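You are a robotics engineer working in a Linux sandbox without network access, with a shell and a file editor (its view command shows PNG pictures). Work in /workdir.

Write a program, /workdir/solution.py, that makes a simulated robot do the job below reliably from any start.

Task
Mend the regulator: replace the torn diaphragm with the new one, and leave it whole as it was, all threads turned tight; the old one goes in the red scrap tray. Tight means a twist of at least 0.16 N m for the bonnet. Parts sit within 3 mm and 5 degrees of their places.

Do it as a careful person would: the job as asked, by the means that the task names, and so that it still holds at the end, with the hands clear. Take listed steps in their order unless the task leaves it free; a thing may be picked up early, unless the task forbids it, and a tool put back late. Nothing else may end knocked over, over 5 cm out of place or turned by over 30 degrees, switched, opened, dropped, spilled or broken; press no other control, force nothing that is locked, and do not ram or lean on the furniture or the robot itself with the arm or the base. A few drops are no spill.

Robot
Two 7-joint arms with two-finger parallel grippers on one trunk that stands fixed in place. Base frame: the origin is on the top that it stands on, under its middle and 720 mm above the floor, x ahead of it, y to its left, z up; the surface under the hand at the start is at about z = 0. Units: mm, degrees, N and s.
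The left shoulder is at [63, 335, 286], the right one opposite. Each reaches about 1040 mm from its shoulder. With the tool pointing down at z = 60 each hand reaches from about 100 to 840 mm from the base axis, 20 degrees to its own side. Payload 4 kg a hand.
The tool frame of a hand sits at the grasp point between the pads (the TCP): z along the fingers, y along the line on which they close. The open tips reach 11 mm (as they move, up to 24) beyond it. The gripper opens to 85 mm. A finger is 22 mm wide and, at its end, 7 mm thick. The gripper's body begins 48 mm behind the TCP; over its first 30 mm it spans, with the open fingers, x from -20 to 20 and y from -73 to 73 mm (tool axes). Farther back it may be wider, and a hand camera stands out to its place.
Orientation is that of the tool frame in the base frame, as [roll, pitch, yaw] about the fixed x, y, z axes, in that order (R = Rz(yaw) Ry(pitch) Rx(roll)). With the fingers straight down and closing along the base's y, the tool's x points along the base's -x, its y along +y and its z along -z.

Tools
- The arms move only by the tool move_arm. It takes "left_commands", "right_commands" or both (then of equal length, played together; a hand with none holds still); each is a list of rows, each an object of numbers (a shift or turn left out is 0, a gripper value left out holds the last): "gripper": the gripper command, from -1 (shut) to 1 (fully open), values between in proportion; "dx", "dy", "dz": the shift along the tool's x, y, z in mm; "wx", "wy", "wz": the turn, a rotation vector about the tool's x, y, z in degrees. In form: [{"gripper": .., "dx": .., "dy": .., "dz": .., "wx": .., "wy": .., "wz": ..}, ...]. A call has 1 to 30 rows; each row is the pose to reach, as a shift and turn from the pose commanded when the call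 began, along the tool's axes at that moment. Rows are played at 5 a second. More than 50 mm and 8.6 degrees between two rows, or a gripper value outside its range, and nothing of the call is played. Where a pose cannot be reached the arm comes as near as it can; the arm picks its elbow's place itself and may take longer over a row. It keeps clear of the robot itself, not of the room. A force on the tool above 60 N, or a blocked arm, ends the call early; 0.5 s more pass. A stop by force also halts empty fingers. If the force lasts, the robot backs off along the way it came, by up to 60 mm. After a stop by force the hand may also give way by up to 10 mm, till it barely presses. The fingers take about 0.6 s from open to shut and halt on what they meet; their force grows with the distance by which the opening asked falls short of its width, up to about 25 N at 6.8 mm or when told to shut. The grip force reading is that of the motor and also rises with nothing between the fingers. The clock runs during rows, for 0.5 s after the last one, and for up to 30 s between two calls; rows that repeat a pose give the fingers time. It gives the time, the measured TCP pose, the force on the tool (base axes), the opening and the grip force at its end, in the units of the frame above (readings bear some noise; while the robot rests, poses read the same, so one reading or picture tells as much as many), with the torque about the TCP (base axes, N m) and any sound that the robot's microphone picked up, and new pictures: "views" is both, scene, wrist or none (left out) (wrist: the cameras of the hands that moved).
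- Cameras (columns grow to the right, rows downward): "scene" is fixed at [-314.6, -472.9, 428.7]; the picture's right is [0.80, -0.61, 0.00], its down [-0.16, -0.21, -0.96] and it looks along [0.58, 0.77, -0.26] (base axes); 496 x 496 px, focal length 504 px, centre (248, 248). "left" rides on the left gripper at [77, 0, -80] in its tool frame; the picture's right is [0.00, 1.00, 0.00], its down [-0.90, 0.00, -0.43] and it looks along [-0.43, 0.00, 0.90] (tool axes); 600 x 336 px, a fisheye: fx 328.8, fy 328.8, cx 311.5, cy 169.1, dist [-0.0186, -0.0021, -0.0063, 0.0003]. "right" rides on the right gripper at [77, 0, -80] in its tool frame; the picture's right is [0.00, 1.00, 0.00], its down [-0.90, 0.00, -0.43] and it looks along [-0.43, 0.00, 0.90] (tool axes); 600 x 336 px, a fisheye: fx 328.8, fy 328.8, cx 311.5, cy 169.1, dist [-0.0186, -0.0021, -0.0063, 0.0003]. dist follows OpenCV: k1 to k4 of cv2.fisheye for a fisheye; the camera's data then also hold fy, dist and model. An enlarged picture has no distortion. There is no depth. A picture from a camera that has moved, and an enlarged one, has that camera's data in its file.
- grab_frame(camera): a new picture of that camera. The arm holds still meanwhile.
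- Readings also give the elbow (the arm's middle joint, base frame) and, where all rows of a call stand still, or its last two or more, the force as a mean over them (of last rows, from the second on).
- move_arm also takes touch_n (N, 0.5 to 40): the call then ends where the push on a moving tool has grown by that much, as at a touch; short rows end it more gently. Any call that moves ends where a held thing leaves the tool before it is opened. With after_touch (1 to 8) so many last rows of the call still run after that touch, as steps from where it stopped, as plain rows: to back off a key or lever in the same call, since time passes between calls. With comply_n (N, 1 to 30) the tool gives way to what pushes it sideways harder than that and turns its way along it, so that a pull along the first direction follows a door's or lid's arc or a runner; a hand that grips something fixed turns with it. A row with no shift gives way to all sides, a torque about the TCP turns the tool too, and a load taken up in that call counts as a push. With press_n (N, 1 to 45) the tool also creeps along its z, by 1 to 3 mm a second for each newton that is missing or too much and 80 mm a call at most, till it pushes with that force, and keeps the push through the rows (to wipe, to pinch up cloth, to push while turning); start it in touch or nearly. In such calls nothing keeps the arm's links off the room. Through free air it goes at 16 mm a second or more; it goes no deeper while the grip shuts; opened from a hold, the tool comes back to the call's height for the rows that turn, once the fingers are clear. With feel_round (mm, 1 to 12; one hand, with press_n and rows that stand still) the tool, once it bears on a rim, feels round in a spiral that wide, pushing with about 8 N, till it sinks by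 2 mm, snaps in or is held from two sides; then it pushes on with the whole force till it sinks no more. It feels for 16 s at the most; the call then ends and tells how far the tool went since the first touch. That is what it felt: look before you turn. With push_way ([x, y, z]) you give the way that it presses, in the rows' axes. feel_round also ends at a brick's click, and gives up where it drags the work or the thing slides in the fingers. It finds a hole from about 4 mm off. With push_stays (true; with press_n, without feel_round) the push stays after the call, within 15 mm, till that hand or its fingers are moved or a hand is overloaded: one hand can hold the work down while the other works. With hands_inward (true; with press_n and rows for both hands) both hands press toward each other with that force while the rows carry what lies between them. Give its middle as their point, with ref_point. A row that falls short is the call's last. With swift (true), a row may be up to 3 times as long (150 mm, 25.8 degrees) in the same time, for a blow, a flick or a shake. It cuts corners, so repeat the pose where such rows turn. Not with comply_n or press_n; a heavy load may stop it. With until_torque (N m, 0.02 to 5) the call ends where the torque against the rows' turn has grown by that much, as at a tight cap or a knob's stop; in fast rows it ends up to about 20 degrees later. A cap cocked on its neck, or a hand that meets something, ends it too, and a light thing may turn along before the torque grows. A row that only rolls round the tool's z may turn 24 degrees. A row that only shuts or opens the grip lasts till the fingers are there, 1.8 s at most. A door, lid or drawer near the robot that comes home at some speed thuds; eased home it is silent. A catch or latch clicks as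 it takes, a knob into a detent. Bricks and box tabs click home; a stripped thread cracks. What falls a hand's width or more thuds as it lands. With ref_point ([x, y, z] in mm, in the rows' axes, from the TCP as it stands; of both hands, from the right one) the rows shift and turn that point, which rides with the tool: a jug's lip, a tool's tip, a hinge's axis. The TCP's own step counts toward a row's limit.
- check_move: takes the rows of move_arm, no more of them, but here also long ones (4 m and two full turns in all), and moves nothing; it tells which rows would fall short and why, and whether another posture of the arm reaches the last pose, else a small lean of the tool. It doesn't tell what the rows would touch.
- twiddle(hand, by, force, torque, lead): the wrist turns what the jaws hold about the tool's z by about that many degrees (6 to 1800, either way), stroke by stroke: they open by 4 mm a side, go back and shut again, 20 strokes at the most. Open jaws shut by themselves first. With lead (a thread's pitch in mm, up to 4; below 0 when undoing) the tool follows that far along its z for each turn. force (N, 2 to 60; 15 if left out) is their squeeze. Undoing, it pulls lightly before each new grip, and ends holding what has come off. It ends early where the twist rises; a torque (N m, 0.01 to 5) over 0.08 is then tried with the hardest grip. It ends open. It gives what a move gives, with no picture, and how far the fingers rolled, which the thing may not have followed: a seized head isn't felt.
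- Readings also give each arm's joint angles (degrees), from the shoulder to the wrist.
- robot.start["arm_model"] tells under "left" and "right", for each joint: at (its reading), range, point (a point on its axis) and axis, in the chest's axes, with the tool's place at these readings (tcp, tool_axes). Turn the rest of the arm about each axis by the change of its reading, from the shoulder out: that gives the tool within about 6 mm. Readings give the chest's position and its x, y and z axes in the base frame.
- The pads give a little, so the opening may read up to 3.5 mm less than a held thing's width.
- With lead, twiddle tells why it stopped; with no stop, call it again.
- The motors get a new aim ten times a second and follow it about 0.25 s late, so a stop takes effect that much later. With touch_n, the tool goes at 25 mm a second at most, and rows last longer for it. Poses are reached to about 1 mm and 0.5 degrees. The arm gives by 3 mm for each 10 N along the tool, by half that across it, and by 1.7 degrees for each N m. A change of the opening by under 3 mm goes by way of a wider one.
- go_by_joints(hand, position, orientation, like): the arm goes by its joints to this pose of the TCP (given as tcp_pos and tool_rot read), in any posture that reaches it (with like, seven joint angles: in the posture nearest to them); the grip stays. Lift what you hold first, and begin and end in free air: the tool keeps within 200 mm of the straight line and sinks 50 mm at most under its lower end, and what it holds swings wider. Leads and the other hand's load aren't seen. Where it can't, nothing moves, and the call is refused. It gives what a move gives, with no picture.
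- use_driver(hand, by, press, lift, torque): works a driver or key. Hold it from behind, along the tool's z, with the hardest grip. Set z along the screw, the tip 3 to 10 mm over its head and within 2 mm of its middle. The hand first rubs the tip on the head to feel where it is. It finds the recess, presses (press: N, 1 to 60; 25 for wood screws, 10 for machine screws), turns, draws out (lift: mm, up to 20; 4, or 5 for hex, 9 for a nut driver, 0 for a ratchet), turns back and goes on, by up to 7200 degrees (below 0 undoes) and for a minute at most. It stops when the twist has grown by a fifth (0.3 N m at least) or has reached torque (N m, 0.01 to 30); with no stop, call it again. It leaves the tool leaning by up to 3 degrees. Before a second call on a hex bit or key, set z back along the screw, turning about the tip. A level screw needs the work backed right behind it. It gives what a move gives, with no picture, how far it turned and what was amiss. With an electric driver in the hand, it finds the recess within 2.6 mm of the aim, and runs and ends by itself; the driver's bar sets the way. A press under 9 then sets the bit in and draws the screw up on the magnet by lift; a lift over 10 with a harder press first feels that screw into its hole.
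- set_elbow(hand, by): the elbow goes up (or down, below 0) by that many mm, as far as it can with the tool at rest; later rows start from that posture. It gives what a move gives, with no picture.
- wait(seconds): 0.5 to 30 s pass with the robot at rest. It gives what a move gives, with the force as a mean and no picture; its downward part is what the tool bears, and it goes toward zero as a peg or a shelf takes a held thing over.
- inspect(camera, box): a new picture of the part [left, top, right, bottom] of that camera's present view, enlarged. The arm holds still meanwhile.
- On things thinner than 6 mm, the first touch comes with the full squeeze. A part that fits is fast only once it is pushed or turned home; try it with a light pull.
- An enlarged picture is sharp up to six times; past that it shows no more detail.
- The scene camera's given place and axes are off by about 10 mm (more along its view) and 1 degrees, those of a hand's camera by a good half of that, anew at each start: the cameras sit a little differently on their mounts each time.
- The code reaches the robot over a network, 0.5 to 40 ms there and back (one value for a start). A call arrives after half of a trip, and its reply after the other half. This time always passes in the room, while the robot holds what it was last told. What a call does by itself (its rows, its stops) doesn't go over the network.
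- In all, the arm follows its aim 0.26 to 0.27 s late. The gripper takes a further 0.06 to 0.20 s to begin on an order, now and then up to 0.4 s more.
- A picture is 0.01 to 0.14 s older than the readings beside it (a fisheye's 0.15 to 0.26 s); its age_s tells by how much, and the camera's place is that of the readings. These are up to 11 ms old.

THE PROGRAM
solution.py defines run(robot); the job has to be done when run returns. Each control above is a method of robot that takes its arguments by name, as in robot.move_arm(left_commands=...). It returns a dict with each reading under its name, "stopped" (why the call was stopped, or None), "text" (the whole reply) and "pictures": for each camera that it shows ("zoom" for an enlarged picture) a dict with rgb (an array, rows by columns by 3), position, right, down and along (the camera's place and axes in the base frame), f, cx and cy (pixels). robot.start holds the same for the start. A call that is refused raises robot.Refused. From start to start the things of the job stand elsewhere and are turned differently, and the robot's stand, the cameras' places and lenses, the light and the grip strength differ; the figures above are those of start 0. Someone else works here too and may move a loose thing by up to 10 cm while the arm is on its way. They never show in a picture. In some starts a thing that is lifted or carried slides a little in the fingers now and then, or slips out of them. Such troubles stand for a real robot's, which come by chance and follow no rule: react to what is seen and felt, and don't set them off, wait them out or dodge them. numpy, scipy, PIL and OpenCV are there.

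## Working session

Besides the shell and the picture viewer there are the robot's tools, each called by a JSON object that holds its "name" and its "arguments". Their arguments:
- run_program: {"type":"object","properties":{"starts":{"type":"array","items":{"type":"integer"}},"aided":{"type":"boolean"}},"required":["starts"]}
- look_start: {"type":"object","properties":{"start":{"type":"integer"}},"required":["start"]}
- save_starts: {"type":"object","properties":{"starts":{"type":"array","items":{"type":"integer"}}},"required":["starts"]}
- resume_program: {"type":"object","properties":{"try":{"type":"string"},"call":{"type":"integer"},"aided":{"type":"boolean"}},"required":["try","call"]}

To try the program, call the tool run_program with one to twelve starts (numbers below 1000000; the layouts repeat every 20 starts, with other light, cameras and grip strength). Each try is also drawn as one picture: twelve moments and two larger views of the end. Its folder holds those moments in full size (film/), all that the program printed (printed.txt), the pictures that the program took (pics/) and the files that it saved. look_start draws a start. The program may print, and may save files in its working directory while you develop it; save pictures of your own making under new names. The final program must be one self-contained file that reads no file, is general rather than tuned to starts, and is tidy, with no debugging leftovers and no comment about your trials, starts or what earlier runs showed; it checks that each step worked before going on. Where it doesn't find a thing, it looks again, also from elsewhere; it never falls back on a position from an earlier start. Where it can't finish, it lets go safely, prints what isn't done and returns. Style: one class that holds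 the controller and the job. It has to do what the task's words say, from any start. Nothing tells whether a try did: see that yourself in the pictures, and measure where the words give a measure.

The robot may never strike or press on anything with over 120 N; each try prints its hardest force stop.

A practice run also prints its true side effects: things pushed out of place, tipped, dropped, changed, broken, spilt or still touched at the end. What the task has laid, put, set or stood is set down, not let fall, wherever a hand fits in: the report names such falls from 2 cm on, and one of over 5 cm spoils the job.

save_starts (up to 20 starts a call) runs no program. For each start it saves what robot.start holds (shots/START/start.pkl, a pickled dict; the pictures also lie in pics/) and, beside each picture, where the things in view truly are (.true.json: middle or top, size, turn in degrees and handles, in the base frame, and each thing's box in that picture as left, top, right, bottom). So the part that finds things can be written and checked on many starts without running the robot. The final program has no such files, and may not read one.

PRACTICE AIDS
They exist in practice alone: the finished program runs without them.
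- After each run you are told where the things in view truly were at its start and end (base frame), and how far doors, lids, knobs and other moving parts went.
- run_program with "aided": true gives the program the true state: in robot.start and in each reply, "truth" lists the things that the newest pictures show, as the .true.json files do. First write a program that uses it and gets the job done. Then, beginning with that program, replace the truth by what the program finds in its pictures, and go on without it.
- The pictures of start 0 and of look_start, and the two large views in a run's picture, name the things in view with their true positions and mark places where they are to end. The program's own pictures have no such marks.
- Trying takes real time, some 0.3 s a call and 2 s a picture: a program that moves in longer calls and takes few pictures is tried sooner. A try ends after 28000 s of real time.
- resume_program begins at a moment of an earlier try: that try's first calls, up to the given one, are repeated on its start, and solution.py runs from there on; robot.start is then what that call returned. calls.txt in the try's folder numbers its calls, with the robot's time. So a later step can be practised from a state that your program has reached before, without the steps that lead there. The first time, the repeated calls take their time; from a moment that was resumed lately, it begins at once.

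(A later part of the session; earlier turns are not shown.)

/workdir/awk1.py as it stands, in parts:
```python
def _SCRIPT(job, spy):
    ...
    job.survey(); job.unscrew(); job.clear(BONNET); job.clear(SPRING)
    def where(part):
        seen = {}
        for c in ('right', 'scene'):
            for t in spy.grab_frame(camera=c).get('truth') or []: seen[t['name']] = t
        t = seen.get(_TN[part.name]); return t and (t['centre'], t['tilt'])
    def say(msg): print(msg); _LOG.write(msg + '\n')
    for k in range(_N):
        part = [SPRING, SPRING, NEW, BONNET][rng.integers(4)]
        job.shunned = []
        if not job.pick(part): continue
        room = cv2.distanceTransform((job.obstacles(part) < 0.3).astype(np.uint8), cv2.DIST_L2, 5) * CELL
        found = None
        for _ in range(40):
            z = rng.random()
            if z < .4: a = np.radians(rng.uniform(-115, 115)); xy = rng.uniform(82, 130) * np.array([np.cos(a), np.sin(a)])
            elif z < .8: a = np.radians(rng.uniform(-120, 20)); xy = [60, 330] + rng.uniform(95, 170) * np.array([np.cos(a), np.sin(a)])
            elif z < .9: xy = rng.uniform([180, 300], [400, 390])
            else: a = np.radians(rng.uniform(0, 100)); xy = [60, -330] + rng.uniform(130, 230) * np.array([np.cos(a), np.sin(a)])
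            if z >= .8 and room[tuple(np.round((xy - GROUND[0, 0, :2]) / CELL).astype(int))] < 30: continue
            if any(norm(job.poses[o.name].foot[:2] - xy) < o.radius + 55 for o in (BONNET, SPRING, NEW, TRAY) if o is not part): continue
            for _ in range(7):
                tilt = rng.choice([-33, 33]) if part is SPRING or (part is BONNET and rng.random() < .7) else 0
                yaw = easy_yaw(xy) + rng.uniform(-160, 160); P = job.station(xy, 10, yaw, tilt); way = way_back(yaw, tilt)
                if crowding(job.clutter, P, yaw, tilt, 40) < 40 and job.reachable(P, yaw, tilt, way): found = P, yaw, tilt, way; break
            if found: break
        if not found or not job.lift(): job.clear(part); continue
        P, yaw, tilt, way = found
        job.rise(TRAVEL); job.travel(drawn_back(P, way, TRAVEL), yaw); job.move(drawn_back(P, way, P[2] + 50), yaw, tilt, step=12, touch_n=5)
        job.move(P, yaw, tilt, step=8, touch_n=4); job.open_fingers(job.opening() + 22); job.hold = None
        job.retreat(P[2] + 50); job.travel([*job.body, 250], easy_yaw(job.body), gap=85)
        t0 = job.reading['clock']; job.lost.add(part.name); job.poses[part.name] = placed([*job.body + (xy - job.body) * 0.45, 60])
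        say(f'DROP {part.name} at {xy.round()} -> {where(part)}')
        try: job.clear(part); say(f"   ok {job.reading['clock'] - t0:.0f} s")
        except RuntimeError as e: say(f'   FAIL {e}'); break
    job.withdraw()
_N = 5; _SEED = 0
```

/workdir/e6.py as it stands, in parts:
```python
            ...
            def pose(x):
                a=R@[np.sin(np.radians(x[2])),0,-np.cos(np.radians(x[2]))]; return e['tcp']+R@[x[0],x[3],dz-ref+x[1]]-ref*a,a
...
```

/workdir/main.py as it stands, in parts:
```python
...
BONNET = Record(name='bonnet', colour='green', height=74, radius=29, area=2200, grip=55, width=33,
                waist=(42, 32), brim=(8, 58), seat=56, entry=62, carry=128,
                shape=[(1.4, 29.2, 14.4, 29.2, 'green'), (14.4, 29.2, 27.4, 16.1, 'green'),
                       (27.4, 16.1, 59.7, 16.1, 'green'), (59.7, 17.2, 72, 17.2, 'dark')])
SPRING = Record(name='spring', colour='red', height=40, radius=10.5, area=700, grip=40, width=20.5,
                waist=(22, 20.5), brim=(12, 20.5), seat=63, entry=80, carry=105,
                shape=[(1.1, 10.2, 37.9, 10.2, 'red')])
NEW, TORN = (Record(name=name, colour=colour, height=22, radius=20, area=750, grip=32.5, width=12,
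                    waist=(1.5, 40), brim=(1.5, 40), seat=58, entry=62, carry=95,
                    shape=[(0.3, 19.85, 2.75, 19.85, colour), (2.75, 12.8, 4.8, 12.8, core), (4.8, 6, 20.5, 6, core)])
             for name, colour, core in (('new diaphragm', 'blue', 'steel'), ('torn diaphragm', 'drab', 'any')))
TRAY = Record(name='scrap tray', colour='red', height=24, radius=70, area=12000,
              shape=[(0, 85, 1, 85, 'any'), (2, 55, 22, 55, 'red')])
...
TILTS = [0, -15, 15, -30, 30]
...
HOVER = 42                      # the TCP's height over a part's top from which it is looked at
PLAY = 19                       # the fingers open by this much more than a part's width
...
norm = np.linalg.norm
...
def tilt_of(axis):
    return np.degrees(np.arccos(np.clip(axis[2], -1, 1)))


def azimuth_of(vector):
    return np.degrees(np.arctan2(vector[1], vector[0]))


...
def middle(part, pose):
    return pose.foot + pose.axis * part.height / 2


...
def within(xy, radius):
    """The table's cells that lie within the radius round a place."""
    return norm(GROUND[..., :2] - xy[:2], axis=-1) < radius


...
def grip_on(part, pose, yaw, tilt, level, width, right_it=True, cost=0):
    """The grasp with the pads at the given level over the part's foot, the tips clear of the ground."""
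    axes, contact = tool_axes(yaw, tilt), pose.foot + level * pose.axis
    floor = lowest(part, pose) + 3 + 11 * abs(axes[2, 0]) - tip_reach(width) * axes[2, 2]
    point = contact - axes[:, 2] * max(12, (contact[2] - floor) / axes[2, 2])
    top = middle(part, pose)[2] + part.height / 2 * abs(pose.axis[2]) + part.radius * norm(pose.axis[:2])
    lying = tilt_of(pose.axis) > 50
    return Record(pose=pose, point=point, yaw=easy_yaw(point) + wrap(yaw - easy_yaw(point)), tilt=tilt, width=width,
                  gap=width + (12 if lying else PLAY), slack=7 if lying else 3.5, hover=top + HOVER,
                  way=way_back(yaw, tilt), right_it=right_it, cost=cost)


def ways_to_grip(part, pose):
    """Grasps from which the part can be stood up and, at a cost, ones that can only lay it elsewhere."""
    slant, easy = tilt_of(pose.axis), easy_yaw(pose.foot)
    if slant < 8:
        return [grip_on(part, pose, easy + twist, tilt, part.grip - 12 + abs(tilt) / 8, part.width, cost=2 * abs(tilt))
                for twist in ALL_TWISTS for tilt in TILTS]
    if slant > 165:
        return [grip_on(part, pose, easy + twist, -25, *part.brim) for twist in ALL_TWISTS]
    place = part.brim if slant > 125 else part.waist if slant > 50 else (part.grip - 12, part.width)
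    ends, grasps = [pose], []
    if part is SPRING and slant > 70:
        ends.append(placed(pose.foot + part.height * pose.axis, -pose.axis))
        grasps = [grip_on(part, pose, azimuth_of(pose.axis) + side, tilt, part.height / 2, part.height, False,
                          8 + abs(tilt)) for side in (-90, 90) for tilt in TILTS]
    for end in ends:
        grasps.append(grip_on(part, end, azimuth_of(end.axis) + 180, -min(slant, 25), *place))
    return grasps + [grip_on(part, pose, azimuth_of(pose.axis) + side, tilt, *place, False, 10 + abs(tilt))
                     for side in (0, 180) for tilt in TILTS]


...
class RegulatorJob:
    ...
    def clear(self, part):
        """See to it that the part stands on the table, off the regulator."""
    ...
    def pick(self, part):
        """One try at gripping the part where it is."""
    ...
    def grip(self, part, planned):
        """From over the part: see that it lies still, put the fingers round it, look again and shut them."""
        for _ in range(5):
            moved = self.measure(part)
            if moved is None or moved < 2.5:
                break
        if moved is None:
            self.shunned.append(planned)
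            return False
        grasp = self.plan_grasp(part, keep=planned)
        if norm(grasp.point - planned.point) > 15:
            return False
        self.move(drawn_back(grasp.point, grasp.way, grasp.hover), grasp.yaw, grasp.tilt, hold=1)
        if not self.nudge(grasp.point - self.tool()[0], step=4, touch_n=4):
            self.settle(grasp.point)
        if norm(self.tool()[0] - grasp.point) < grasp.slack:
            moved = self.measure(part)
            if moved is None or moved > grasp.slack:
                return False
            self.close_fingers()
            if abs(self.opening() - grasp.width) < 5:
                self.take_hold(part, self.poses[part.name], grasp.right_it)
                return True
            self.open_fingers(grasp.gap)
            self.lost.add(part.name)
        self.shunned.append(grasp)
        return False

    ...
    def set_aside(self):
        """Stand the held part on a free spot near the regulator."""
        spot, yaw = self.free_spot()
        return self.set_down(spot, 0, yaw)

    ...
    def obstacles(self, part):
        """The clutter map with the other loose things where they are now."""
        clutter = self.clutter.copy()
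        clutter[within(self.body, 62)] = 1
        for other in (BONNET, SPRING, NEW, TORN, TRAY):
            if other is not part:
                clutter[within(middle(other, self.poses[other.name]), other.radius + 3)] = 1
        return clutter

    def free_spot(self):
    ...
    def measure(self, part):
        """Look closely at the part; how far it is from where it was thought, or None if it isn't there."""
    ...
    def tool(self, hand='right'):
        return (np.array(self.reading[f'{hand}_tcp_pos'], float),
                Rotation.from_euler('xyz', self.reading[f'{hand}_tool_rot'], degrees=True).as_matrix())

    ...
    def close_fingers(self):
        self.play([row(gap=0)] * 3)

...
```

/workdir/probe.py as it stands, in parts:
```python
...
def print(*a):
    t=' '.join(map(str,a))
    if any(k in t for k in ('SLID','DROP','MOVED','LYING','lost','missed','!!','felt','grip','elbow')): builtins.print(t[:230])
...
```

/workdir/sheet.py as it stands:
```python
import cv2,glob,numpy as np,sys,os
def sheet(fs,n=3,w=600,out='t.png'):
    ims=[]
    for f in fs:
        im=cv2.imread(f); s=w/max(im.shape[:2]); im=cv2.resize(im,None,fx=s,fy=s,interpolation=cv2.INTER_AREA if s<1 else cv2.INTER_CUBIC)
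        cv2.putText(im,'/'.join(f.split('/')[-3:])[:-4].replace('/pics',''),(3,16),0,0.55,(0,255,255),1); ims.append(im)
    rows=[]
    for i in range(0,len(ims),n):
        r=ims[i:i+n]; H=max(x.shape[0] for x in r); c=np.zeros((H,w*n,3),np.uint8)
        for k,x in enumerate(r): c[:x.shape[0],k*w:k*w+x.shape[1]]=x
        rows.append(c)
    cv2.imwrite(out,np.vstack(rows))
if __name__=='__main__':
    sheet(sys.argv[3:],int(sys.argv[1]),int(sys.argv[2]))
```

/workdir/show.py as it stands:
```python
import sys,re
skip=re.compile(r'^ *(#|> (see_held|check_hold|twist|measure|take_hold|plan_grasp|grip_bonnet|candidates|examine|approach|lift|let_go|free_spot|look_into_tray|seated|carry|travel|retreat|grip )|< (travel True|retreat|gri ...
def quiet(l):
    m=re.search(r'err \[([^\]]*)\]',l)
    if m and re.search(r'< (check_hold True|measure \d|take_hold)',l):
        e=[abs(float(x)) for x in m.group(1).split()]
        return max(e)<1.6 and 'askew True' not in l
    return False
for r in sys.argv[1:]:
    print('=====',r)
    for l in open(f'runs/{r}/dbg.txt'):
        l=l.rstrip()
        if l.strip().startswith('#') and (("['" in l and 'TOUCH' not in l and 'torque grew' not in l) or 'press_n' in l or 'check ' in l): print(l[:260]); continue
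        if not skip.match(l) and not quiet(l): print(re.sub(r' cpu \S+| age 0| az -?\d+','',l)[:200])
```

{"name": "run_program", "arguments": {"starts": [2,4,5,9,11,13,17,19], "aided": true}}

```text
start 2: the program ran to its end; ended at 812 s after 705 calls; force stops 0; side effects: none; picture: runs/033_start2/film.png
truly, at the start (base frame, mm): diaphragm middle [208.0, 169.0, 11.0], turned 81.0 degrees; bonnet middle [215.0, 55.0, 88.0], turned 180.0 degrees; red scrap tray top [380.0, 30.0, 4.0], turned -180.0 degrees; yellow hose middle [610.0, 307.0, 4.0]; yellow hose plug middle [582.0, 206.0, 8.0], turned -180.0 degrees; regulator leaflet middle [155.0, -163.0, 133.0], turned -180.0 degrees; yellow hose plug middle [638.0, 206.0, 8.0], turned 180.0 degrees; scrap tray middle [380.0, 30.0, 12.0], turned -180.0 degrees; green hose plug middle [690.0, 206.0, 8.0], turned -180.0 degrees; green hose middle [718.0, 307.0, 4.0]
truly, at the end (base frame, mm): diaphragm middle [92.0, 227.0, 11.0], turned -75.0 degrees; range spring middle [135.0, -18.0, 10.0], turned -44.0 degrees; bonnet middle [153.0, 318.0, 37.0], turned 27.0 degrees; torn diaphragm middle [214.0, 54.0, 69.0], turned 180.0 degrees; red scrap tray top [380.0, 30.0, 4.0], turned -180.0 degrees; regulator leaflet middle [154.0, -178.0, 133.0], turned -178.0 degrees; scrap tray middle [380.0, 30.0, 12.0], turned -180.0 degrees; pulse sensor middle [-80.0, 120.0, 28.0], turned -180.0 degrees
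DROP bonnet at [166. 286.] -> ([153.0, 318.0, 37.0], 0)
   ok 34 s
DROP new diaphragm at [-24. 122.] -> ([-23.0, 122.0, 11.0], 0)
   ok 33 s
DROP new diaphragm at [ 91. 227.] -> ([92.0, 227.0, 11.0], 0)
   ok 39 s
DROP spring at [  47. -114.] -> ([135.0, -18.0, 10.0], 90)
   FAIL the spring could not be set aside
calls 705 pics 127 clock 812.2

start 4: the program ran to its end; ended at 857 s after 715 calls; force stops 0; side effects: none; picture: runs/033_start4/film.png
truly, at the start (base frame, mm): diaphragm middle [87.0, -29.0, 11.0], turned 158.0 degrees; bonnet middle [245.0, 165.0, 88.0], turned -90.0 degrees; red scrap tray top [270.0, 330.0, 4.0], turned -90.0 degrees; dust cap middle [545.0, 700.0, 355.0], turned 0.0 degrees; regulator leaflet middle [538.0, 181.0, 133.0], turned -90.0 degrees; gas meter middle [610.0, 685.0, 220.0], turned 0.0 degrees; dust cap middle [675.0, 700.0, 355.0], turned 0.0 degrees; pulse sensor middle [180.0, -130.0, 28.0], turned -90.0 degrees; scrap tray middle [270.0, 330.0, 12.0], turned -90.0 degrees
truly, at the end (base frame, mm): diaphragm middle [100.0, -72.0, 11.0], turned -144.0 degrees; range spring middle [360.0, 124.0, 20.0], turned 82.0 degrees; bonnet middle [72.0, 261.0, 37.0], turned 101.0 degrees; torn diaphragm middle [245.0, 165.0, 69.0], turned -90.0 degrees; red scrap tray top [270.0, 330.0, 4.0], turned -90.0 degrees; pulse sensor middle [180.0, -130.0, 28.0], turned -90.0 degrees; dust cap middle [545.0, 700.0, 355.0], turned 0.0 degrees; rotor middle [185.0, -360.0, 7.0], turned -70.0 degrees
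DROP spring at [-26. 118.] -> ([-13.0, 106.0, 10.0], 90)
   ok 77 s
DROP spring at [  16. -101.] -> ([38.0, -92.0, 10.0], 90)
   ok 134 s
DROP spring at [ 45. 176.] -> ([67.0, 173.0, 10.0], 90)
   ok 127 s
DROP bonnet at [100. 242.] -> ([72.0, 261.0, 37.0], 0)
   ok 45 s
DROP new diaphragm at [101. -72.] -> ([100.0, -72.0, 11.0], 0)
   ok 35 s
calls 715 pics 115 clock 856.8

start 5: the program ran to its end; ended at 748 s after 652 calls; force stops 0; side effects: none; picture: runs/033_start5/film.png
truly, at the start (base frame, mm): diaphragm middle [160.0, -12.0, 11.0], turned -180.0 degrees; bonnet middle [295.0, 65.0, 88.0], turned -90.0 degrees; red scrap tray top [320.0, 230.0, 4.0], turned -90.0 degrees; regulator leaflet middle [553.0, 111.0, 133.0], turned -74.0 degrees; dust cap middle [595.0, 600.0, 355.0], turned 0.0 degrees; scrap tray middle [320.0, 230.0, 12.0], turned -90.0 degrees; gas meter middle [660.0, 585.0, 220.0], turned 0.0 degrees; pulse sensor middle [230.0, -230.0, 28.0], turned -90.0 degrees; yellow hose plug middle [144.0, 432.0, 8.0], turned -90.0 degrees
truly, at the end (base frame, mm): diaphragm middle [160.0, -12.0, 11.0], turned -180.0 degrees; range spring middle [9.0, -70.0, 10.0], turned -46.0 degrees; bonnet middle [91.0, -134.0, 37.0], turned -6.0 degrees; torn diaphragm middle [295.0, 65.0, 69.0], turned -90.0 degrees; red scrap tray top [320.0, 230.0, 4.0], turned -90.0 degrees; dust cap middle [595.0, 600.0, 355.0], turned 0.0 degrees; pulse sensor middle [230.0, -230.0, 28.0], turned -90.0 degrees
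DROP bonnet at [ 118. -131.] -> ([91.0, -134.0, 37.0], 0)
   ok 38 s
DROP spring at [ 88. 217.] -> ([75.0, 206.0, 10.0], 90)
   ok 80 s
DROP spring at [148. 283.] -> ([155.0, 276.0, 10.0], 90)
   ok 82 s
DROP spring at [-27. -90.] -> ([-39.0, -104.0, 10.0], 90)
   FAIL the spring is out of reach
calls 652 pics 105 clock 747.9

start 9: the program ran to its end; ended at 739 s after 593 calls; force stops 0; side effects: none; picture: runs/033_start9/film.png
truly, at the start (base frame, mm): diaphragm middle [288.0, -120.0, 11.0], turned -61.0 degrees; bonnet middle [245.0, 65.0, 88.0], turned -90.0 degrees; red scrap tray top [270.0, 230.0, 4.0], turned -90.0 degrees; dust cap middle [545.0, 600.0, 355.0], turned 0.0 degrees; regulator leaflet middle [482.0, 97.0, 133.0], turned -80.0 degrees; dust cap middle [675.0, 600.0, 355.0], turned 0.0 degrees; gas meter middle [610.0, 585.0, 220.0], turned 0.0 degrees; pulse sensor middle [180.0, -230.0, 28.0], turned -90.0 degrees; scrap tray middle [270.0, 230.0, 12.0], turned -90.0 degrees
truly, at the end (base frame, mm): diaphragm middle [-21.0, -106.0, 11.0], turned 8.0 degrees; range spring middle [244.0, -55.0, 20.0], turned -25.0 degrees; bonnet middle [129.0, -151.0, 37.0], turned 28.0 degrees; torn diaphragm middle [245.0, 65.0, 69.0], turned -90.0 degrees; red scrap tray top [270.0, 230.0, 4.0], turned -90.0 degrees; dust cap middle [545.0, 600.0, 355.0], turned 0.0 degrees; pulse sensor middle [180.0, -230.0, 28.0], turned -90.0 degrees; dust cap middle [675.0, 600.0, 355.0], turned 0.0 degrees; gas meter middle [610.0, 585.0, 220.0], turned 0.0 degrees; rotor middle [185.0, -460.0, 7.0], turned -70.0 degrees
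DROP new diaphragm at [ 10. 102.] -> ([10.0, 103.0, 11.0], 0)
   ok 36 s
DROP new diaphragm at [ -20. -107.] -> ([-21.0, -106.0, 11.0], 0)
   ok 54 s
DROP bonnet at [69. 98.] -> ([46.0, 115.0, 37.0], 0)
   ok 36 s
DROP spring at [92. 19.] -> ([93.0, 2.0, 10.0], 90)
   ok 123 s
DROP bonnet at [ 165. -167.] -> ([129.0, -151.0, 37.0], 0)
   ok 40 s
calls 593 pics 107 clock 739.4

start 11: the program ran to its end; ended at 691 s after 575 calls; force stops 0; side effects: none; picture: runs/033_start11/film.png
truly, at the start (base frame, mm): diaphragm middle [149.0, -49.0, 11.0], turned -156.0 degrees; bonnet middle [295.0, 115.0, 88.0], turned -90.0 degrees; red scrap tray top [320.0, 280.0, 4.0], turned -90.0 degrees; dust cap middle [595.0, 650.0, 355.0], turned 0.0 degrees; pulse sensor middle [230.0, -180.0, 28.0], turned -90.0 degrees; regulator leaflet middle [581.0, 161.0, 133.0], turned -95.0 degrees; scrap tray middle [320.0, 280.0, 12.0], turned -90.0 degrees; gas meter middle [660.0, 635.0, 220.0], turned 0.0 degrees; dust cap middle [725.0, 650.0, 355.0], turned 0.0 degrees
truly, at the end (base frame, mm): diaphragm middle [34.0, 195.0, 11.0], turned 1.0 degrees; range spring middle [181.0, 79.0, 20.0], turned 130.0 degrees; bonnet middle [222.0, 355.0, 37.0], turned -38.0 degrees; torn diaphragm middle [295.0, 115.0, 69.0], turned -90.0 degrees; red scrap tray top [320.0, 280.0, 4.0], turned -90.0 degrees; dust cap middle [595.0, 650.0, 355.0], turned 0.0 degrees; pulse sensor middle [230.0, -180.0, 28.0], turned -90.0 degrees; scrap tray middle [320.0, 280.0, 12.0], turned -90.0 degrees
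DROP spring at [166. 349.] -> ([175.0, 348.0, 10.0], 90)
   ok 87 s
DROP new diaphragm at [ 34. 194.] -> ([34.0, 195.0, 11.0], 0)
   ok 33 s
DROP bonnet at [221. 355.] -> ([222.0, 355.0, 37.0], 0)
   ok 40 s
DROP spring at [ 80. -21.] -> ([86.0, -10.0, 10.0], 90)
   ok 81 s
calls 575 pics 101 clock 690.5

start 13: the program ran to its end; ended at 895 s after 705 calls; force stops 0; side effects: none; picture: runs/033_start13/film.png
truly, at the start (base frame, mm): diaphragm middle [395.0, -246.0, 11.0], turned 105.0 degrees; bonnet middle [295.0, 65.0, 88.0], turned -90.0 degrees; red scrap tray top [320.0, 230.0, 4.0], turned -90.0 degrees; dust cap middle [595.0, 600.0, 355.0], turned 0.0 degrees; regulator leaflet middle [560.0, 133.0, 133.0], turned -79.0 degrees; gas meter middle [660.0, 585.0, 220.0], turned 0.0 degrees; scrap tray middle [320.0, 230.0, 12.0], turned -90.0 degrees; dust cap middle [725.0, 600.0, 355.0], turned 0.0 degrees; pulse sensor middle [230.0, -230.0, 28.0], turned -90.0 degrees
truly, at the end (base frame, mm): diaphragm middle [53.0, -90.0, 11.0], turned 110.0 degrees; range spring middle [410.0, 25.0, 20.0], turned 104.0 degrees; bonnet middle [65.0, 191.0, 37.0], turned 117.0 degrees; torn diaphragm middle [294.0, 65.0, 69.0], turned -89.0 degrees; red scrap tray top [320.0, 230.0, 4.0], turned -90.0 degrees; regulator leaflet middle [560.0, 133.0, 133.0], turned -79.0 degrees; dust cap middle [595.0, 600.0, 355.0], turned 0.0 degrees; scrap tray middle [320.0, 230.0, 12.0], turned -90.0 degrees; pulse sensor middle [230.0, -231.0, 28.0], turned -90.0 degrees
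DROP new diaphragm at [ 52. -89.] -> ([53.0, -90.0, 11.0], 0)
   ok 32 s
DROP bonnet at [ 78. 174.] -> ([65.0, 191.0, 37.0], 0)
   ok 36 s
DROP spring at [ 148. -220.] -> ([159.0, -227.0, 10.0], 90)
   ok 185 s
DROP spring at [59. 62.] -> ([71.0, 73.0, 10.0], 90)
   ok 82 s
DROP spring at [-17.  99.] -> ([-29.0, 123.0, 10.0], 90)
   ok 125 s
calls 705 pics 119 clock 894.9

start 17: the program ran to its end; ended at 729 s after 617 calls; force stops 0; side effects: none; picture: runs/033_start17/film.png
truly, at the start (base frame, mm): diaphragm middle [182.0, -43.0, 11.0], turned -74.0 degrees; bonnet middle [295.0, 65.0, 88.0], turned -90.0 degrees; red scrap tray top [320.0, 230.0, 4.0], turned -90.0 degrees; regulator leaflet middle [569.0, 10.0, 133.0], turned -94.0 degrees; scrap tray middle [320.0, 230.0, 12.0], turned -90.0 degrees; pulse sensor middle [230.0, -230.0, 28.0], turned -90.0 degrees; dust cap middle [595.0, 600.0, 355.0], turned 0.0 degrees
truly, at the end (base frame, mm): diaphragm middle [90.0, -37.0, 11.0], turned -167.0 degrees; range spring middle [395.0, -10.0, 20.0], turned -16.0 degrees; bonnet middle [180.0, 101.0, 37.0], turned 61.0 degrees; torn diaphragm middle [295.0, 65.0, 69.0], turned -90.0 degrees; red scrap tray top [320.0, 230.0, 4.0], turned -90.0 degrees; regulator leaflet middle [569.0, 10.0, 133.0], turned -94.0 degrees; dust cap middle [595.0, 600.0, 355.0], turned 0.0 degrees; pulse sensor middle [230.0, -230.0, 28.0], turned -90.0 degrees; scrap tray middle [320.0, 230.0, 12.0], turned -90.0 degrees
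DROP new diaphragm at [ 74. 179.] -> ([73.0, 179.0, 11.0], 0)
   ok 30 s
DROP spring at [-33.  78.] -> ([-31.0, 93.0, 10.0], 90)
   ok 122 s
DROP new diaphragm at [ 89. -38.] -> ([90.0, -37.0, 11.0], 0)
   ok 34 s
DROP spring at [186. 315.] -> ([369.0, 66.0, 20.0], 0)
   ok 38 s
DROP spring at [122. 221.] -> ([133.0, 229.0, 10.0], 90)
   ok 76 s
calls 617 pics 115 clock 729.1

start 19: the program ran to its end; ended at 761 s after 636 calls; force stops 0; side effects: none; picture: runs/033_start19/film.png
truly, at the start (base frame, mm): diaphragm middle [335.0, 110.0, 11.0], turned -96.0 degrees; bonnet middle [245.0, 65.0, 88.0], turned -90.0 degrees; red scrap tray top [270.0, 230.0, 4.0], turned -90.0 degrees; regulator leaflet middle [536.0, 72.0, 133.0], turned -93.0 degrees; dust cap middle [545.0, 600.0, 355.0], turned 0.0 degrees; scrap tray middle [270.0, 230.0, 12.0], turned -90.0 degrees; pulse sensor middle [180.0, -230.0, 28.0], turned -90.0 degrees; gas meter middle [610.0, 585.0, 220.0], turned 0.0 degrees; dust cap middle [675.0, 600.0, 355.0], turned 0.0 degrees
truly, at the end (base frame, mm): diaphragm middle [335.0, 110.0, 11.0], turned -96.0 degrees; range spring middle [355.0, 15.0, 20.0], turned -32.0 degrees; bonnet middle [67.0, -104.0, 37.0], turned -173.0 degrees; torn diaphragm middle [245.0, 65.0, 69.0], turned -90.0 degrees; red scrap tray top [270.0, 230.0, 4.0], turned -90.0 degrees; dust cap middle [545.0, 600.0, 355.0], turned 0.0 degrees; pulse sensor middle [180.0, -230.0, 28.0], turned -90.0 degrees; dust cap middle [675.0, 600.0, 355.0], turned 0.0 degrees; gas meter middle [610.0, 585.0, 220.0], turned 0.0 degrees
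DROP spring at [-18. 116.] -> ([-6.0, 125.0, 10.0], 90)
   ok 78 s
DROP spring at [49. 90.] -> ([42.0, 109.0, 10.0], 90)
   ok 83 s
DROP bonnet at [ 21. 205.] -> ([15.0, 210.0, 37.0], 0)
   ok 38 s
DROP spring at [136. 248.] -> ([145.0, 236.0, 10.0], 90)
   ok 80 s
DROP bonnet at [  35. -107.] -> ([67.0, -104.0, 37.0], 0)
   ok 34 s
calls 636 pics 109 clock 760.8
```

```bash
cd /workdir && python ev.py 033 | cut -c1-600; for r in 033_start2 033_start5; do python show.py $r | awk '/DROP/{buf=""} {buf=buf"\n"$0} END{print buf}' | grep -v "locate\|candidates" | cut -c1-190 | head -70; done
```

```text
033_start2 Fmax 5 slide:spring[ 2. 17. 12.] DROP bonnet at [166. 2 search:bonnet DROP new diaphragm at  search:new DROP new diaphragm at  search:new detour detour detour detour DROP spring at [  47.  pickF:spring pickF:spring pickF:spring pickF:spring pickF:spring pickF:spring pickF:spring pickF:spring pickF:spring pickF:spring | 
033_start4 Fmax 4 DROP spring at [-26. 1 search:spring slide:spring[-0.8 18.9 61.4] DROP spring at [  16.  search:spring slide:spring[ 0.7 14.2 24.3] slide:spring[-0.7 19.5 64.1] DROP spring at [ 45. 1 search:spring detour slide:spring[ -0.4 13. 165.3] slide:spring[-1. 19.4 62.5] DROP bonnet at [100. 2 search:bonnet detour detour DROP new diaphragm at  search:new | 
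033_start5 Fmax 4 DROP bonnet at [ 118.  search:bonnet DROP spring at [ 88. 2 search:spring detour slide:spring[-0.5 19.2 61.6] DROP spring at [148. 2 search:spring slide:spring[-0.9 20.1 63.2] DROP spring at [-27. - search:spring detour detour detour detour slide:spring[-0.7 20.3 61.7] SLIP:spring@#575 travelF setF:spring search:spring detour detour detour detour | 
033_start9 Fmax 5 DROP new diaphragm at  search:new detour detour detour DROP new diaphragm at  search:new detour detour detour detour DROP bonnet at [69. 98 search:bonnet DROP spring at [92. 19 search:spring slide:spring[-0.2 11.1 19.6] slide:spring[-2.1 19.7 62. ] DROP bonnet at [ 165.  search:bonnet | 
033_start11 Fmax 6 slide:spring[-0.1 17.5 2.9] pickF:new DROP spring at [166. 3 search:spring slide:spring[-2.6 20.8 63.7] search:new DROP new diaphragm at  search:new DROP bonnet at [221. 3 search:bonnet DROP spring at [ 80. - search:spring slide:spring[-0.9 19.7 62.7] | 
033_start13 Fmax 6 DROP new diaphragm at  search:new DROP bonnet at [ 78. 1 search:bonnet DROP spring at [ 148.  search:spring slide:spring[-1.2 18.8 19.2] pickF:spring slide:spring[ -0.2  13.3 -136.6] slide:spring[-2. 21.3 64.7] DROP spring at [59. 62 search:spring slide:spring[-1.4 19. 62.8] short#568 DROP spring at [-17.   search:spring slide:spring[-2.4 18.9 74.5] slide:spring[-1.6 21.1 65.1] | 
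033_start17 Fmax 6 DROP new diaphragm at  search:new DROP spring at [-33.   search:spring slide:spring[-0.7 19. 60.9] DROP new diaphragm at  search:new SLIP:spring@#477 sound#477 travelF DROP spring at [186. 3 search:spring DROP spring at [122. 2 search:spring detour slide:spring[-1.2 19. 61.9] | 
033_start19 Fmax 7 slide:spring[ 1.8 17.6 7.3] DROP spring at [-18. 1 search:spring slide:spring[-2.1 20.3 63. ] DROP spring at [49. 90 search:spring slide:spring[-2.9 19.4 62.9] DROP bonnet at [ 21. 2 search:bonnet detour detour detour detour DROP spring at [136. 2 search:spring slide:spring[-0.8 19.5 61.5] detour detour detour DROP bonnet at [  35.  search:bonnet | 

DROP spring at [  47. -114.] -> ([135.0, -18.0, 10.0], 90)
> clear spring
    < examine <[121.6 -31.9  12.4] tilt 93> pose <[121.6 -31.9  12.4] tilt 93> TRUE mid [135.0, -18.0, 10.0] tilt 90 err [0.4 0.6 1.2] RT 0.92
  > pick spring
    < plan_grasp <grasp [142.4 -10.   28.7] twist -30 w20 tilt -25 True>
      < plan_grasp <grasp [143.  -10.   27.8] twist -30 w20 tilt -25 True>
      < measure None pose <[122.6 -31.4   9.5] tilt 85> TRUE mid [135.0, -18.0, 10.0] tilt 90 err [1.3 1.  1.2] LK spring 0.00
    < grip False
  < pick False
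    < examine <[148.5  -3.7  10.5] tilt 87> pose <[148.5  -3.7  10.5] tilt 87> TRUE mid [135.0, -18.0, 10.0] tilt 90 err [-0.2 -0.2  1.6] RT 0.93
  > pick spring
    < plan_grasp <grasp [141.8 -10.8  29.1] twist -30 w20 tilt -25 True>
      < measure 2.41 pose <[122.8 -31.1  10.4] tilt 86> TRUE mid [135.0, -18.0, 10.0] tilt 90 err [1.6 1.4 1.6] LK spring 0.98
      < plan_grasp <grasp [143.4  -9.5  28.6] twist -30 w20 tilt -25 True>
      < measure None pose <[122.8 -31.1  10.4] tilt 86> TRUE mid [135.0, -18.0, 10.0] tilt 90 err [1.6 1.4 1.6] LK spring 0.00
    < grip False
  < pick False
    < examine <[121.8 -31.8  12.5] tilt 93> pose <[121.8 -31.8  12.5] tilt 93> TRUE mid [135.0, -18.0, 10.0] tilt 90 err [0.6 0.7 1.3] RT 0.93
  > pick spring
    < plan_grasp <grasp [142.7 -10.   28.7] twist -30 w20 tilt -25 True>
      < plan_grasp <grasp [142.9 -10.4  27.8] twist -30 w20 tilt -25 True>
      < measure None pose <[122.4 -31.8   9.6] tilt 85> TRUE mid [135.0, -18.0, 10.0] tilt 90 err [1.2 0.6 1.3] LK spring 0.00
    < grip False
  < pick False
    < examine <[121.7 -31.7  13.4] tilt 95> pose <[121.7 -31.7  13.4] tilt 95> TRUE mid [135.0, -18.0, 10.0] tilt 90 err [0.5 0.6 1.7] RT 0.93
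  > pick spring
    < plan_grasp <grasp [142.5 -10.2  28.7] twist -30 w20 tilt -25 True>
      < measure 1.26 pose <[122.9 -31.3  10.3] tilt 86> TRUE mid [135.0, -18.0, 10.0] tilt 90 err [1.7 1.1 1.7] LK spring 0.97
      < plan_grasp <grasp [143.5  -9.8  28.6] twist -29 w20 tilt -25 True>
      < measure None pose <[122.9 -31.3  10.3] tilt 86> TRUE mid [135.0, -18.0, 10.0] tilt 90 err [1.7 1.1 1.7] LK spring 0.00
    < grip False
  < pick False
    < examine <[121.8 -31.7  12.5] tilt 93> pose <[121.8 -31.7  12.5] tilt 93> TRUE mid [135.0, -18.0, 10.0] tilt 90 err [0.6 0.7 1.3] RT 0.93
  > pick spring
    < plan_grasp <grasp [142.7  -9.9  28.7] twist -30 w20 tilt -25 True>
      < plan_grasp <grasp [142.  -11.1  27.4] twist -30 w20 tilt -25 True>
      < measure None pose <[121.8 -32.2   9.1] tilt 84> TRUE mid [135.0, -18.0, 10.0] tilt 90 err [0.5 0.1 1.3] LK spring 0.00
    < grip False
  < pick False
    < examine <[121.7 -31.8  12.9] tilt 94> pose <[121.7 -31.8  12.9] tilt 94> TRUE mid [135.0, -18.0, 10.0] tilt 90 err [0.6 0.6 1.5] RT 0.93
  > pick spring
    < plan_grasp <grasp [142.6 -10.2  28.7] twist -30 w20 tilt -25 True>
      < plan_grasp <grasp [142.  -11.4  27.3] twist -30 w20 tilt -25 True>
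      < measure None pose <[122.  -32.5   9. ] tilt 83> TRUE mid [135.0, -18.0, 10.0] tilt 90 err [ 0.7 -0.1  1.5] LK spring 0.00
    < grip False
  < pick False
    < examine <[121.8 -31.6  13.8] tilt 96> pose <[121.8 -31.6  13.8] tilt 96> TRUE mid [135.0, -18.0, 10.0] tilt 90 err [0.6 0.7 1.9] RT 0.93
  > pick spring
    < plan_grasp <grasp [142.5 -10.1  28.7] twist -30 w20 tilt -25 True>
      < measure 1.99 pose <[123.6 -30.7  10.3] tilt 86> TRUE mid [135.0, -18.0, 10.0] tilt 90 err [2.3 1.8 1.9] LK spring 0.97
      < plan_grasp <grasp [144.   -9.2  28.6] twist -29 w20 tilt -25 True>
      < measure None pose <[123.6 -30.7  10.3] tilt 86> TRUE mid [135.0, -18.0, 10.0] tilt 90 err [2.3 1.8 1.9] LK spring 0.00
    < grip False
  < pick False
    < examine <[121.9 -31.6  13.6] tilt 95> pose <[121.9 -31.6  13.6] tilt 95> TRUE mid [135.0, -18.0, 10.0] tilt 90 err [0.6 0.8 1.8] RT 0.93
  > pick spring
    < plan_grasp <grasp [142.5 -10.   28.7] twist -30 w20 tilt -25 True>
      < measure 1.80 pose <[123.5 -30.8  10.3] tilt 86> TRUE mid [135.0, -18.0, 10.0] tilt 90 err [2.2 1.7 1.8] LK spring 0.98
      < plan_grasp <grasp [143.9  -9.3  28.5] twist -29 w20 tilt -25 True>
      < measure None pose <[123.5 -30.8  10.3] tilt 86> TRUE mid [135.0, -18.0, 10.0] tilt 90 err [2.2 1.7 1.8] LK spring 0.00
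    < grip False
  < pick False
    < examine <[121.6 -31.8  14. ] tilt 96> pose <[121.6 -31.8  14. ] tilt 96> TRUE mid [135.0, -18.0, 10.0] tilt 90 err [0.5 0.5 2. ] RT 0.92
  > pick spring
    < plan_grasp <grasp [142.4 -10.5  28.7] twist -30 w20 tilt -25 True>
      < measure 2.59 pose <[123.8 -30.4  10.3] tilt 85> TRUE mid [135.0, -18.0, 10.0] tilt 90 err [2.6 2.  2. ] LK spring 0.97
      < measure 0.17 pose <[123.6 -30.4  10.3] tilt 85> TRUE mid [135.0, -18.0, 10.0] tilt 90 err [2.4 2.  2. ] LK spring 0.97
      < plan_grasp <grasp [144.1  -9.   28.5] twist -29 w20 tilt -25 True>
      < measure None pose <[123.6 -30.4  10.3] tilt 85> TRUE mid [135.0, -18.0, 10.0] tilt 90 err [2.4 2.  2. ] LK spring 0.00

DROP spring at [-27. -90.] -> ([-39.0, -104.0, 10.0], 90)
> clear spring
    < examine None RT 0.00
    > search spring
        DETOUR to [ -67.5 -101.4  300.    -6.4    0. ]
          DETOUR to [ -67.5 -101.4  300.    -6.4    0. ]
        DETOUR to [  -8.  -100.3  300.  -171.4    0. ]
          DETOUR to [  -8.  -100.3  300.  -171.4    0. ]
      < examine <[ -54.2 -116.9   13.2] tilt 95> pose <[ -54.2 -116.9   13.2] tilt 95> TRUE mid [-39.0, -104.0, 10.0] tilt 90 err [ 0.5 -0.7  1.6] RT 0.90
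    < search <[ -54.2 -116.9   13.2] tilt 95> pose <[ -54.2 -116.9   13.2] tilt 95> TRUE mid [-39.0, -104.0, 10.0] tilt 90 err [ 0.5 -0.7  1.6]
  > pick spring
    < plan_grasp <grasp [ -46.1 -110.6   28.2] twist 102 w20 tilt -25 True>
      < measure 2.73 pose <[-24.7 -94.3  10.7] tilt 87> TRUE mid [-39.0, -104.0, 10.0] tilt 90 err [-1.4 -2.6  1.6] LK spring 0.97
      < measure 0.11 pose <[-24.8 -94.2  10.6] tilt 87> TRUE mid [-39.0, -104.0, 10.0] tilt 90 err [-1.5 -2.6  1.6] LK spring 0.97
      < plan_grasp <grasp [ -48.4 -112.7   28.9] twist 102 w20 tilt -25 True>
      < measure 1.06 pose <[-25.6 -94.9  10.5] tilt 87> TRUE mid [-39.0, -104.0, 10.0] tilt 90 err [-2.2 -3.4  1.6] LK spring 0.96
      < take_hold None pose <[-25.8 -94.7  10.5] tilt 87> TRUE mid [-39.0, -105.0, 10.0] tilt 89 err [-2.5 -2.1  1.6] grasp [-0.7 20.3 61.7] askew True
  < pick True
  < free_spot [[405.  15.] -94.59]
  > set_down [405.  15.] 0 -94.59
        < check_hold True pose <[-26.2 -96.7 116.4] tilt 87> TRUE mid [-39.0, -107.0, 116.0] tilt 89 err [-2.9 -2.   1.5] grasp [-0.7 20.3 61.7] askew True
        #575 move n22  t693.3 [70.0, -78.6, 137.0] [179.9, 18.2, -176.8] F[-0.4, 0.0, 0.1] T0.0 op0.0 ['stopped in row 10 (right hand): the held thing left the tool; the commanded pose is no
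      < travel False
      < check_hold False
    < carry False
  < set_down False
    < examine None RT 0.00
    > search spring
        DETOUR to [  7.6 -39.8 300.  -79.5   0. ]
          DETOUR to [  7.6 -39.8 300.  -79.5   0. ]
        DETOUR to [  43.   -71.7  300.  -184.5    0. ]
          DETOUR to [  43.   -71.7  300.  -184.5    0. ]
      < examine <[ -4.3 -84.   13.1] tilt 94> pose <[ -4.3 -84.   13.1] tilt 94> TRUE mid [9.0, -70.0, 10.0] tilt 90 err [ 1.  -0.   1.5] RT 0.89
    < search <[ -4.3 -84.   13.1] tilt 94> pose <[ -4.3 -84.   13.1] tilt 94> TRUE mid [9.0, -70.0, 10.0] tilt 90 err [ 1.  -0.   1.5]
  > pick spring
   FAIL the spring is out of reach
> withdraw
< withdraw None
```

```bash
cd /workdir && for r in 033_start2; do grep -B6 "LK spring 0.00" runs/$r/dbg.txt | head -16 | cut -c1-220; done; grep -B14 "#575" runs/033_start5/dbg.txt | grep "^ *#" | cut -c1-330; cat > pick_pics.py <<'E'
import sys,re,glob
run=sys.argv[1]; files=[f for f in sorted(glob.glob(f'runs/{run}/pics/*.png'),key=lambda f:int(f.split('/')[-1].split('_')[0])) if not f.split('/')[-1].startswith('000')]
print(' '.join(files[int(k)-1] for k in sys.argv[2:]))
E
k=$(grep -B1 "LK spring 0.00" runs/033_start2/dbg.txt | grep -o "pic[0-9]*" | head -1 | tr -d pic); j=$(grep -B14 "#575" runs/033_start5/dbg.txt | grep -o "pic[0-9]*" | tail -1 | tr -d pic); echo $k $j; python sheet.py 4 330 $(python pick_pics.py 033_start2 $((k-1)) $k) $(python pick_pics.py 033_start5 $((j-1)) $j)
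```

```text
      #465 move n11 {'touch_n': 4} t517.1 [143.5, -10.6, 29.0] [-179.9, 24.7, 46.6] F[0.3, -0.2, 0.2] T0.04 op31.9 
      #466 move n2  t518.1 [143.6, -9.8, 27.9] [-179.9, 24.6, 46.6] F[-0.3, 0.5, 0.0] T0.03 op31.9 
      #467 move n2  t519.0 [143.6, -9.8, 27.9] [-179.9, 24.6, 46.6] F[0.9, 0.4, 0.2] T-0.03 op31.9 
      #468 move n2  t520.0 [143.0, -10.3, 28.0] [-179.9, 24.6, 46.6] F[-0.6, 0.7, 0.8] T0.02 op31.9 
      > measure spring
        #469 inspect pic81
      < measure None pose <[122.6 -31.4   9.5] tilt 85 az 46> TRUE mid [135.0, -18.0, 10.0] tilt 90 err [1.3 1.  1.2] age 0 LK spring 0.00 cpu 0.2
--
      #493 move n2  t550.6 [143.3, -9.0, 29.6] [179.8, 24.9, 46.2] F[1.0, 1.2, 0.4] T-0.01 op32.6 
      #494 move n2  t551.5 [143.2, -8.9, 28.6] [179.8, 24.9, 46.2] F[0.1, 0.0, 1.0] T0.0 op32.6 
      #495 move n2  t552.5 [142.9, -10.3, 28.7] [179.8, 24.9, 46.2] F[-0.2, 0.0, -0.1] T-0.02 op32.6 
      #496 move n2  t553.4 [143.8, -9.6, 28.8] [179.8, 24.9, 46.2] F[0.6, -0.3, -0.1] T-0.01 op32.6 
      > measure spring
        #497 inspect pic86
      < measure None pose <[122.8 -31.1  10.4] tilt 86 az 46> TRUE mid [135.0, -18.0, 10.0] tilt 90 err [1.6 1.4 1.6] age 0 LK spring 0.00 cpu 0.2
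--
        #572 move n5 {'touch_n': 12} t688.8 [-48.1, -113.3, 49.1] [-179.6, 25.0, -141.7] F[0.4, -0.5, -0.8] T0.0 op21.2 
        #573 move n8  t690.9 [-49.2, -114.7, 135.6] [179.8, 25.1, -142.1] F[-0.2, 0.8, -0.1] T-0.03 op21.2 
        #575 move n22  t693.3 [70.0, -78.6, 137.0] [179.9, 18.2, -176.8] F[-0.4, 0.0, 0.1] T0.0 op0.0 ['stopped in row 10 (right hand): the held thing left the tool; the commanded pose is now the measured one']
81
```

View /workdir/t.png

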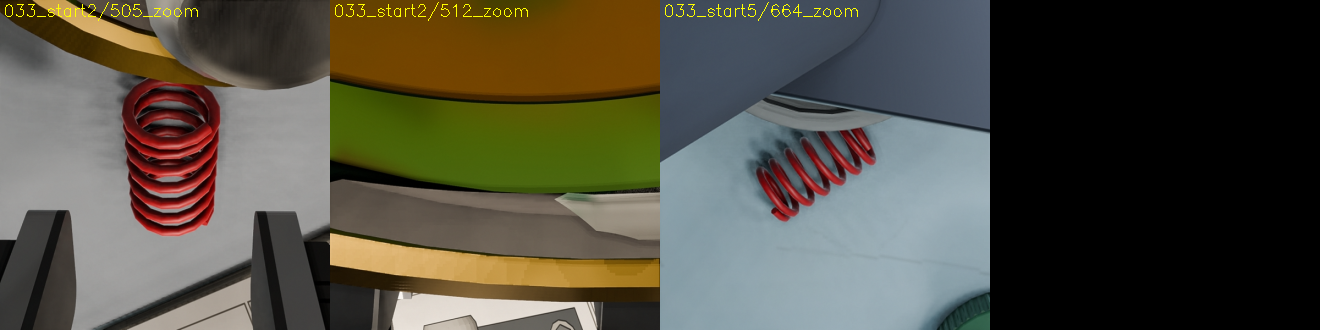

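```bash
cd /workdir && python - <<'E'
s=open('main.py').read()
def rep(old,new):
    global s
    assert s.count(old)==1,(s.count(old),old)
    s=s.replace(old,new)
rep('''        if norm(self.tool()[0] - grasp.point) < grasp.slack:
            moved = self.measure(part)
            if moved is None or moved > grasp.slack:
                return False
            self.close_fingers()
''','''        moved = self.measure(part) if norm(self.tool()[0] - grasp.point) < grasp.slack else None
        if moved is not None:
            if moved > grasp.slack:
                return False
            self.close_fingers()
''')
rep('''        """The clutter map with the other loose things where they are now."""
        clutter = self.clutter.copy()
        clutter[within(self.body, 62)] = 1
        for other in (BONNET, SPRING, NEW, TORN, TRAY):
            if other is not part:
                clutter[within(middle(other, self.poses[other.name]), other.radius + 3)] = 1
        return clutter
''','''        """The clutter map with the other loose things where they are now; tall things count more."""
        clutter = self.clutter.copy()
        clutter[within(self.body, 62)] = 1
        for other in (TRAY, NEW, TORN, SPRING, BONNET):
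            if other is not part:
                place = middle(other, self.poses[other.name])
                clutter[within(place, other.radius + 3)] = 5 if other is BONNET else 1
        clutter[within(self.body, 36)] = 5
        return clutter
''')
rep('''    lying = tilt_of(pose.axis) > 50
''','''    lying = tilt_of(pose.axis) > 50
    skew = min(abs(pose.axis @ axes[:, 1]), norm(np.cross(pose.axis, axes[:, 1])))
''')
rep('''gap=width + (12 if lying else PLAY), slack=7 if lying else 3.5, hover=top + HOVER,
''','''gap=width + (12 + 32 * skew if lying else PLAY), slack=7 if lying else 3.5, hover=top + HOVER,
''')
rep('''    return grasps + [grip_on(part, pose, azimuth_of(pose.axis) + side, tilt, *place, False, 10 + abs(tilt))
                     for side in (0, 180) for tilt in TILTS]
''','''    for side, skew, tilt in product((0, 180), (0, -25, 25), TILTS):
        yaw = azimuth_of(pose.axis) + side + skew
        grasps.append(grip_on(part, pose, yaw, tilt, *place, False, 10 + abs(tilt) + abs(skew)))
    return grasps
''')
open('main.py','w').write(s)
t=open('awk1.py').read()
t=t.replace("""        try: job.clear(part); say(""","""        try:
            job.clear(part)
            for _ in range(6):
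                if norm(job.poses[part.name].foot[:2] - xy) < 55 and job.pick(part): job.set_aside(); job.clear(part)
            say(""")
t=t.replace("tilt = rng.choice([-33, 33]) if part is SPRING or (part is BONNET and rng.random() < .7) else 0","tilt = rng.choice([-33, 33]) if part is SPRING else rng.choice([0, -20, 20])")
t=t.replace("part = [SPRING, SPRING, NEW, BONNET][rng.integers(4)]","part = [SPRING, NEW, NEW, BONNET][rng.integers(4)]")
t=t.replace("_SEED = 0","_SEED = 1")
open('awk1.py','w').write(t)
E
cat main.py dbg.py awk1.py > solution.py; python -m py_compile solution.py; awk 'length>120{print FILENAME": "FNR}' main.py
```

```text
(no output)
```

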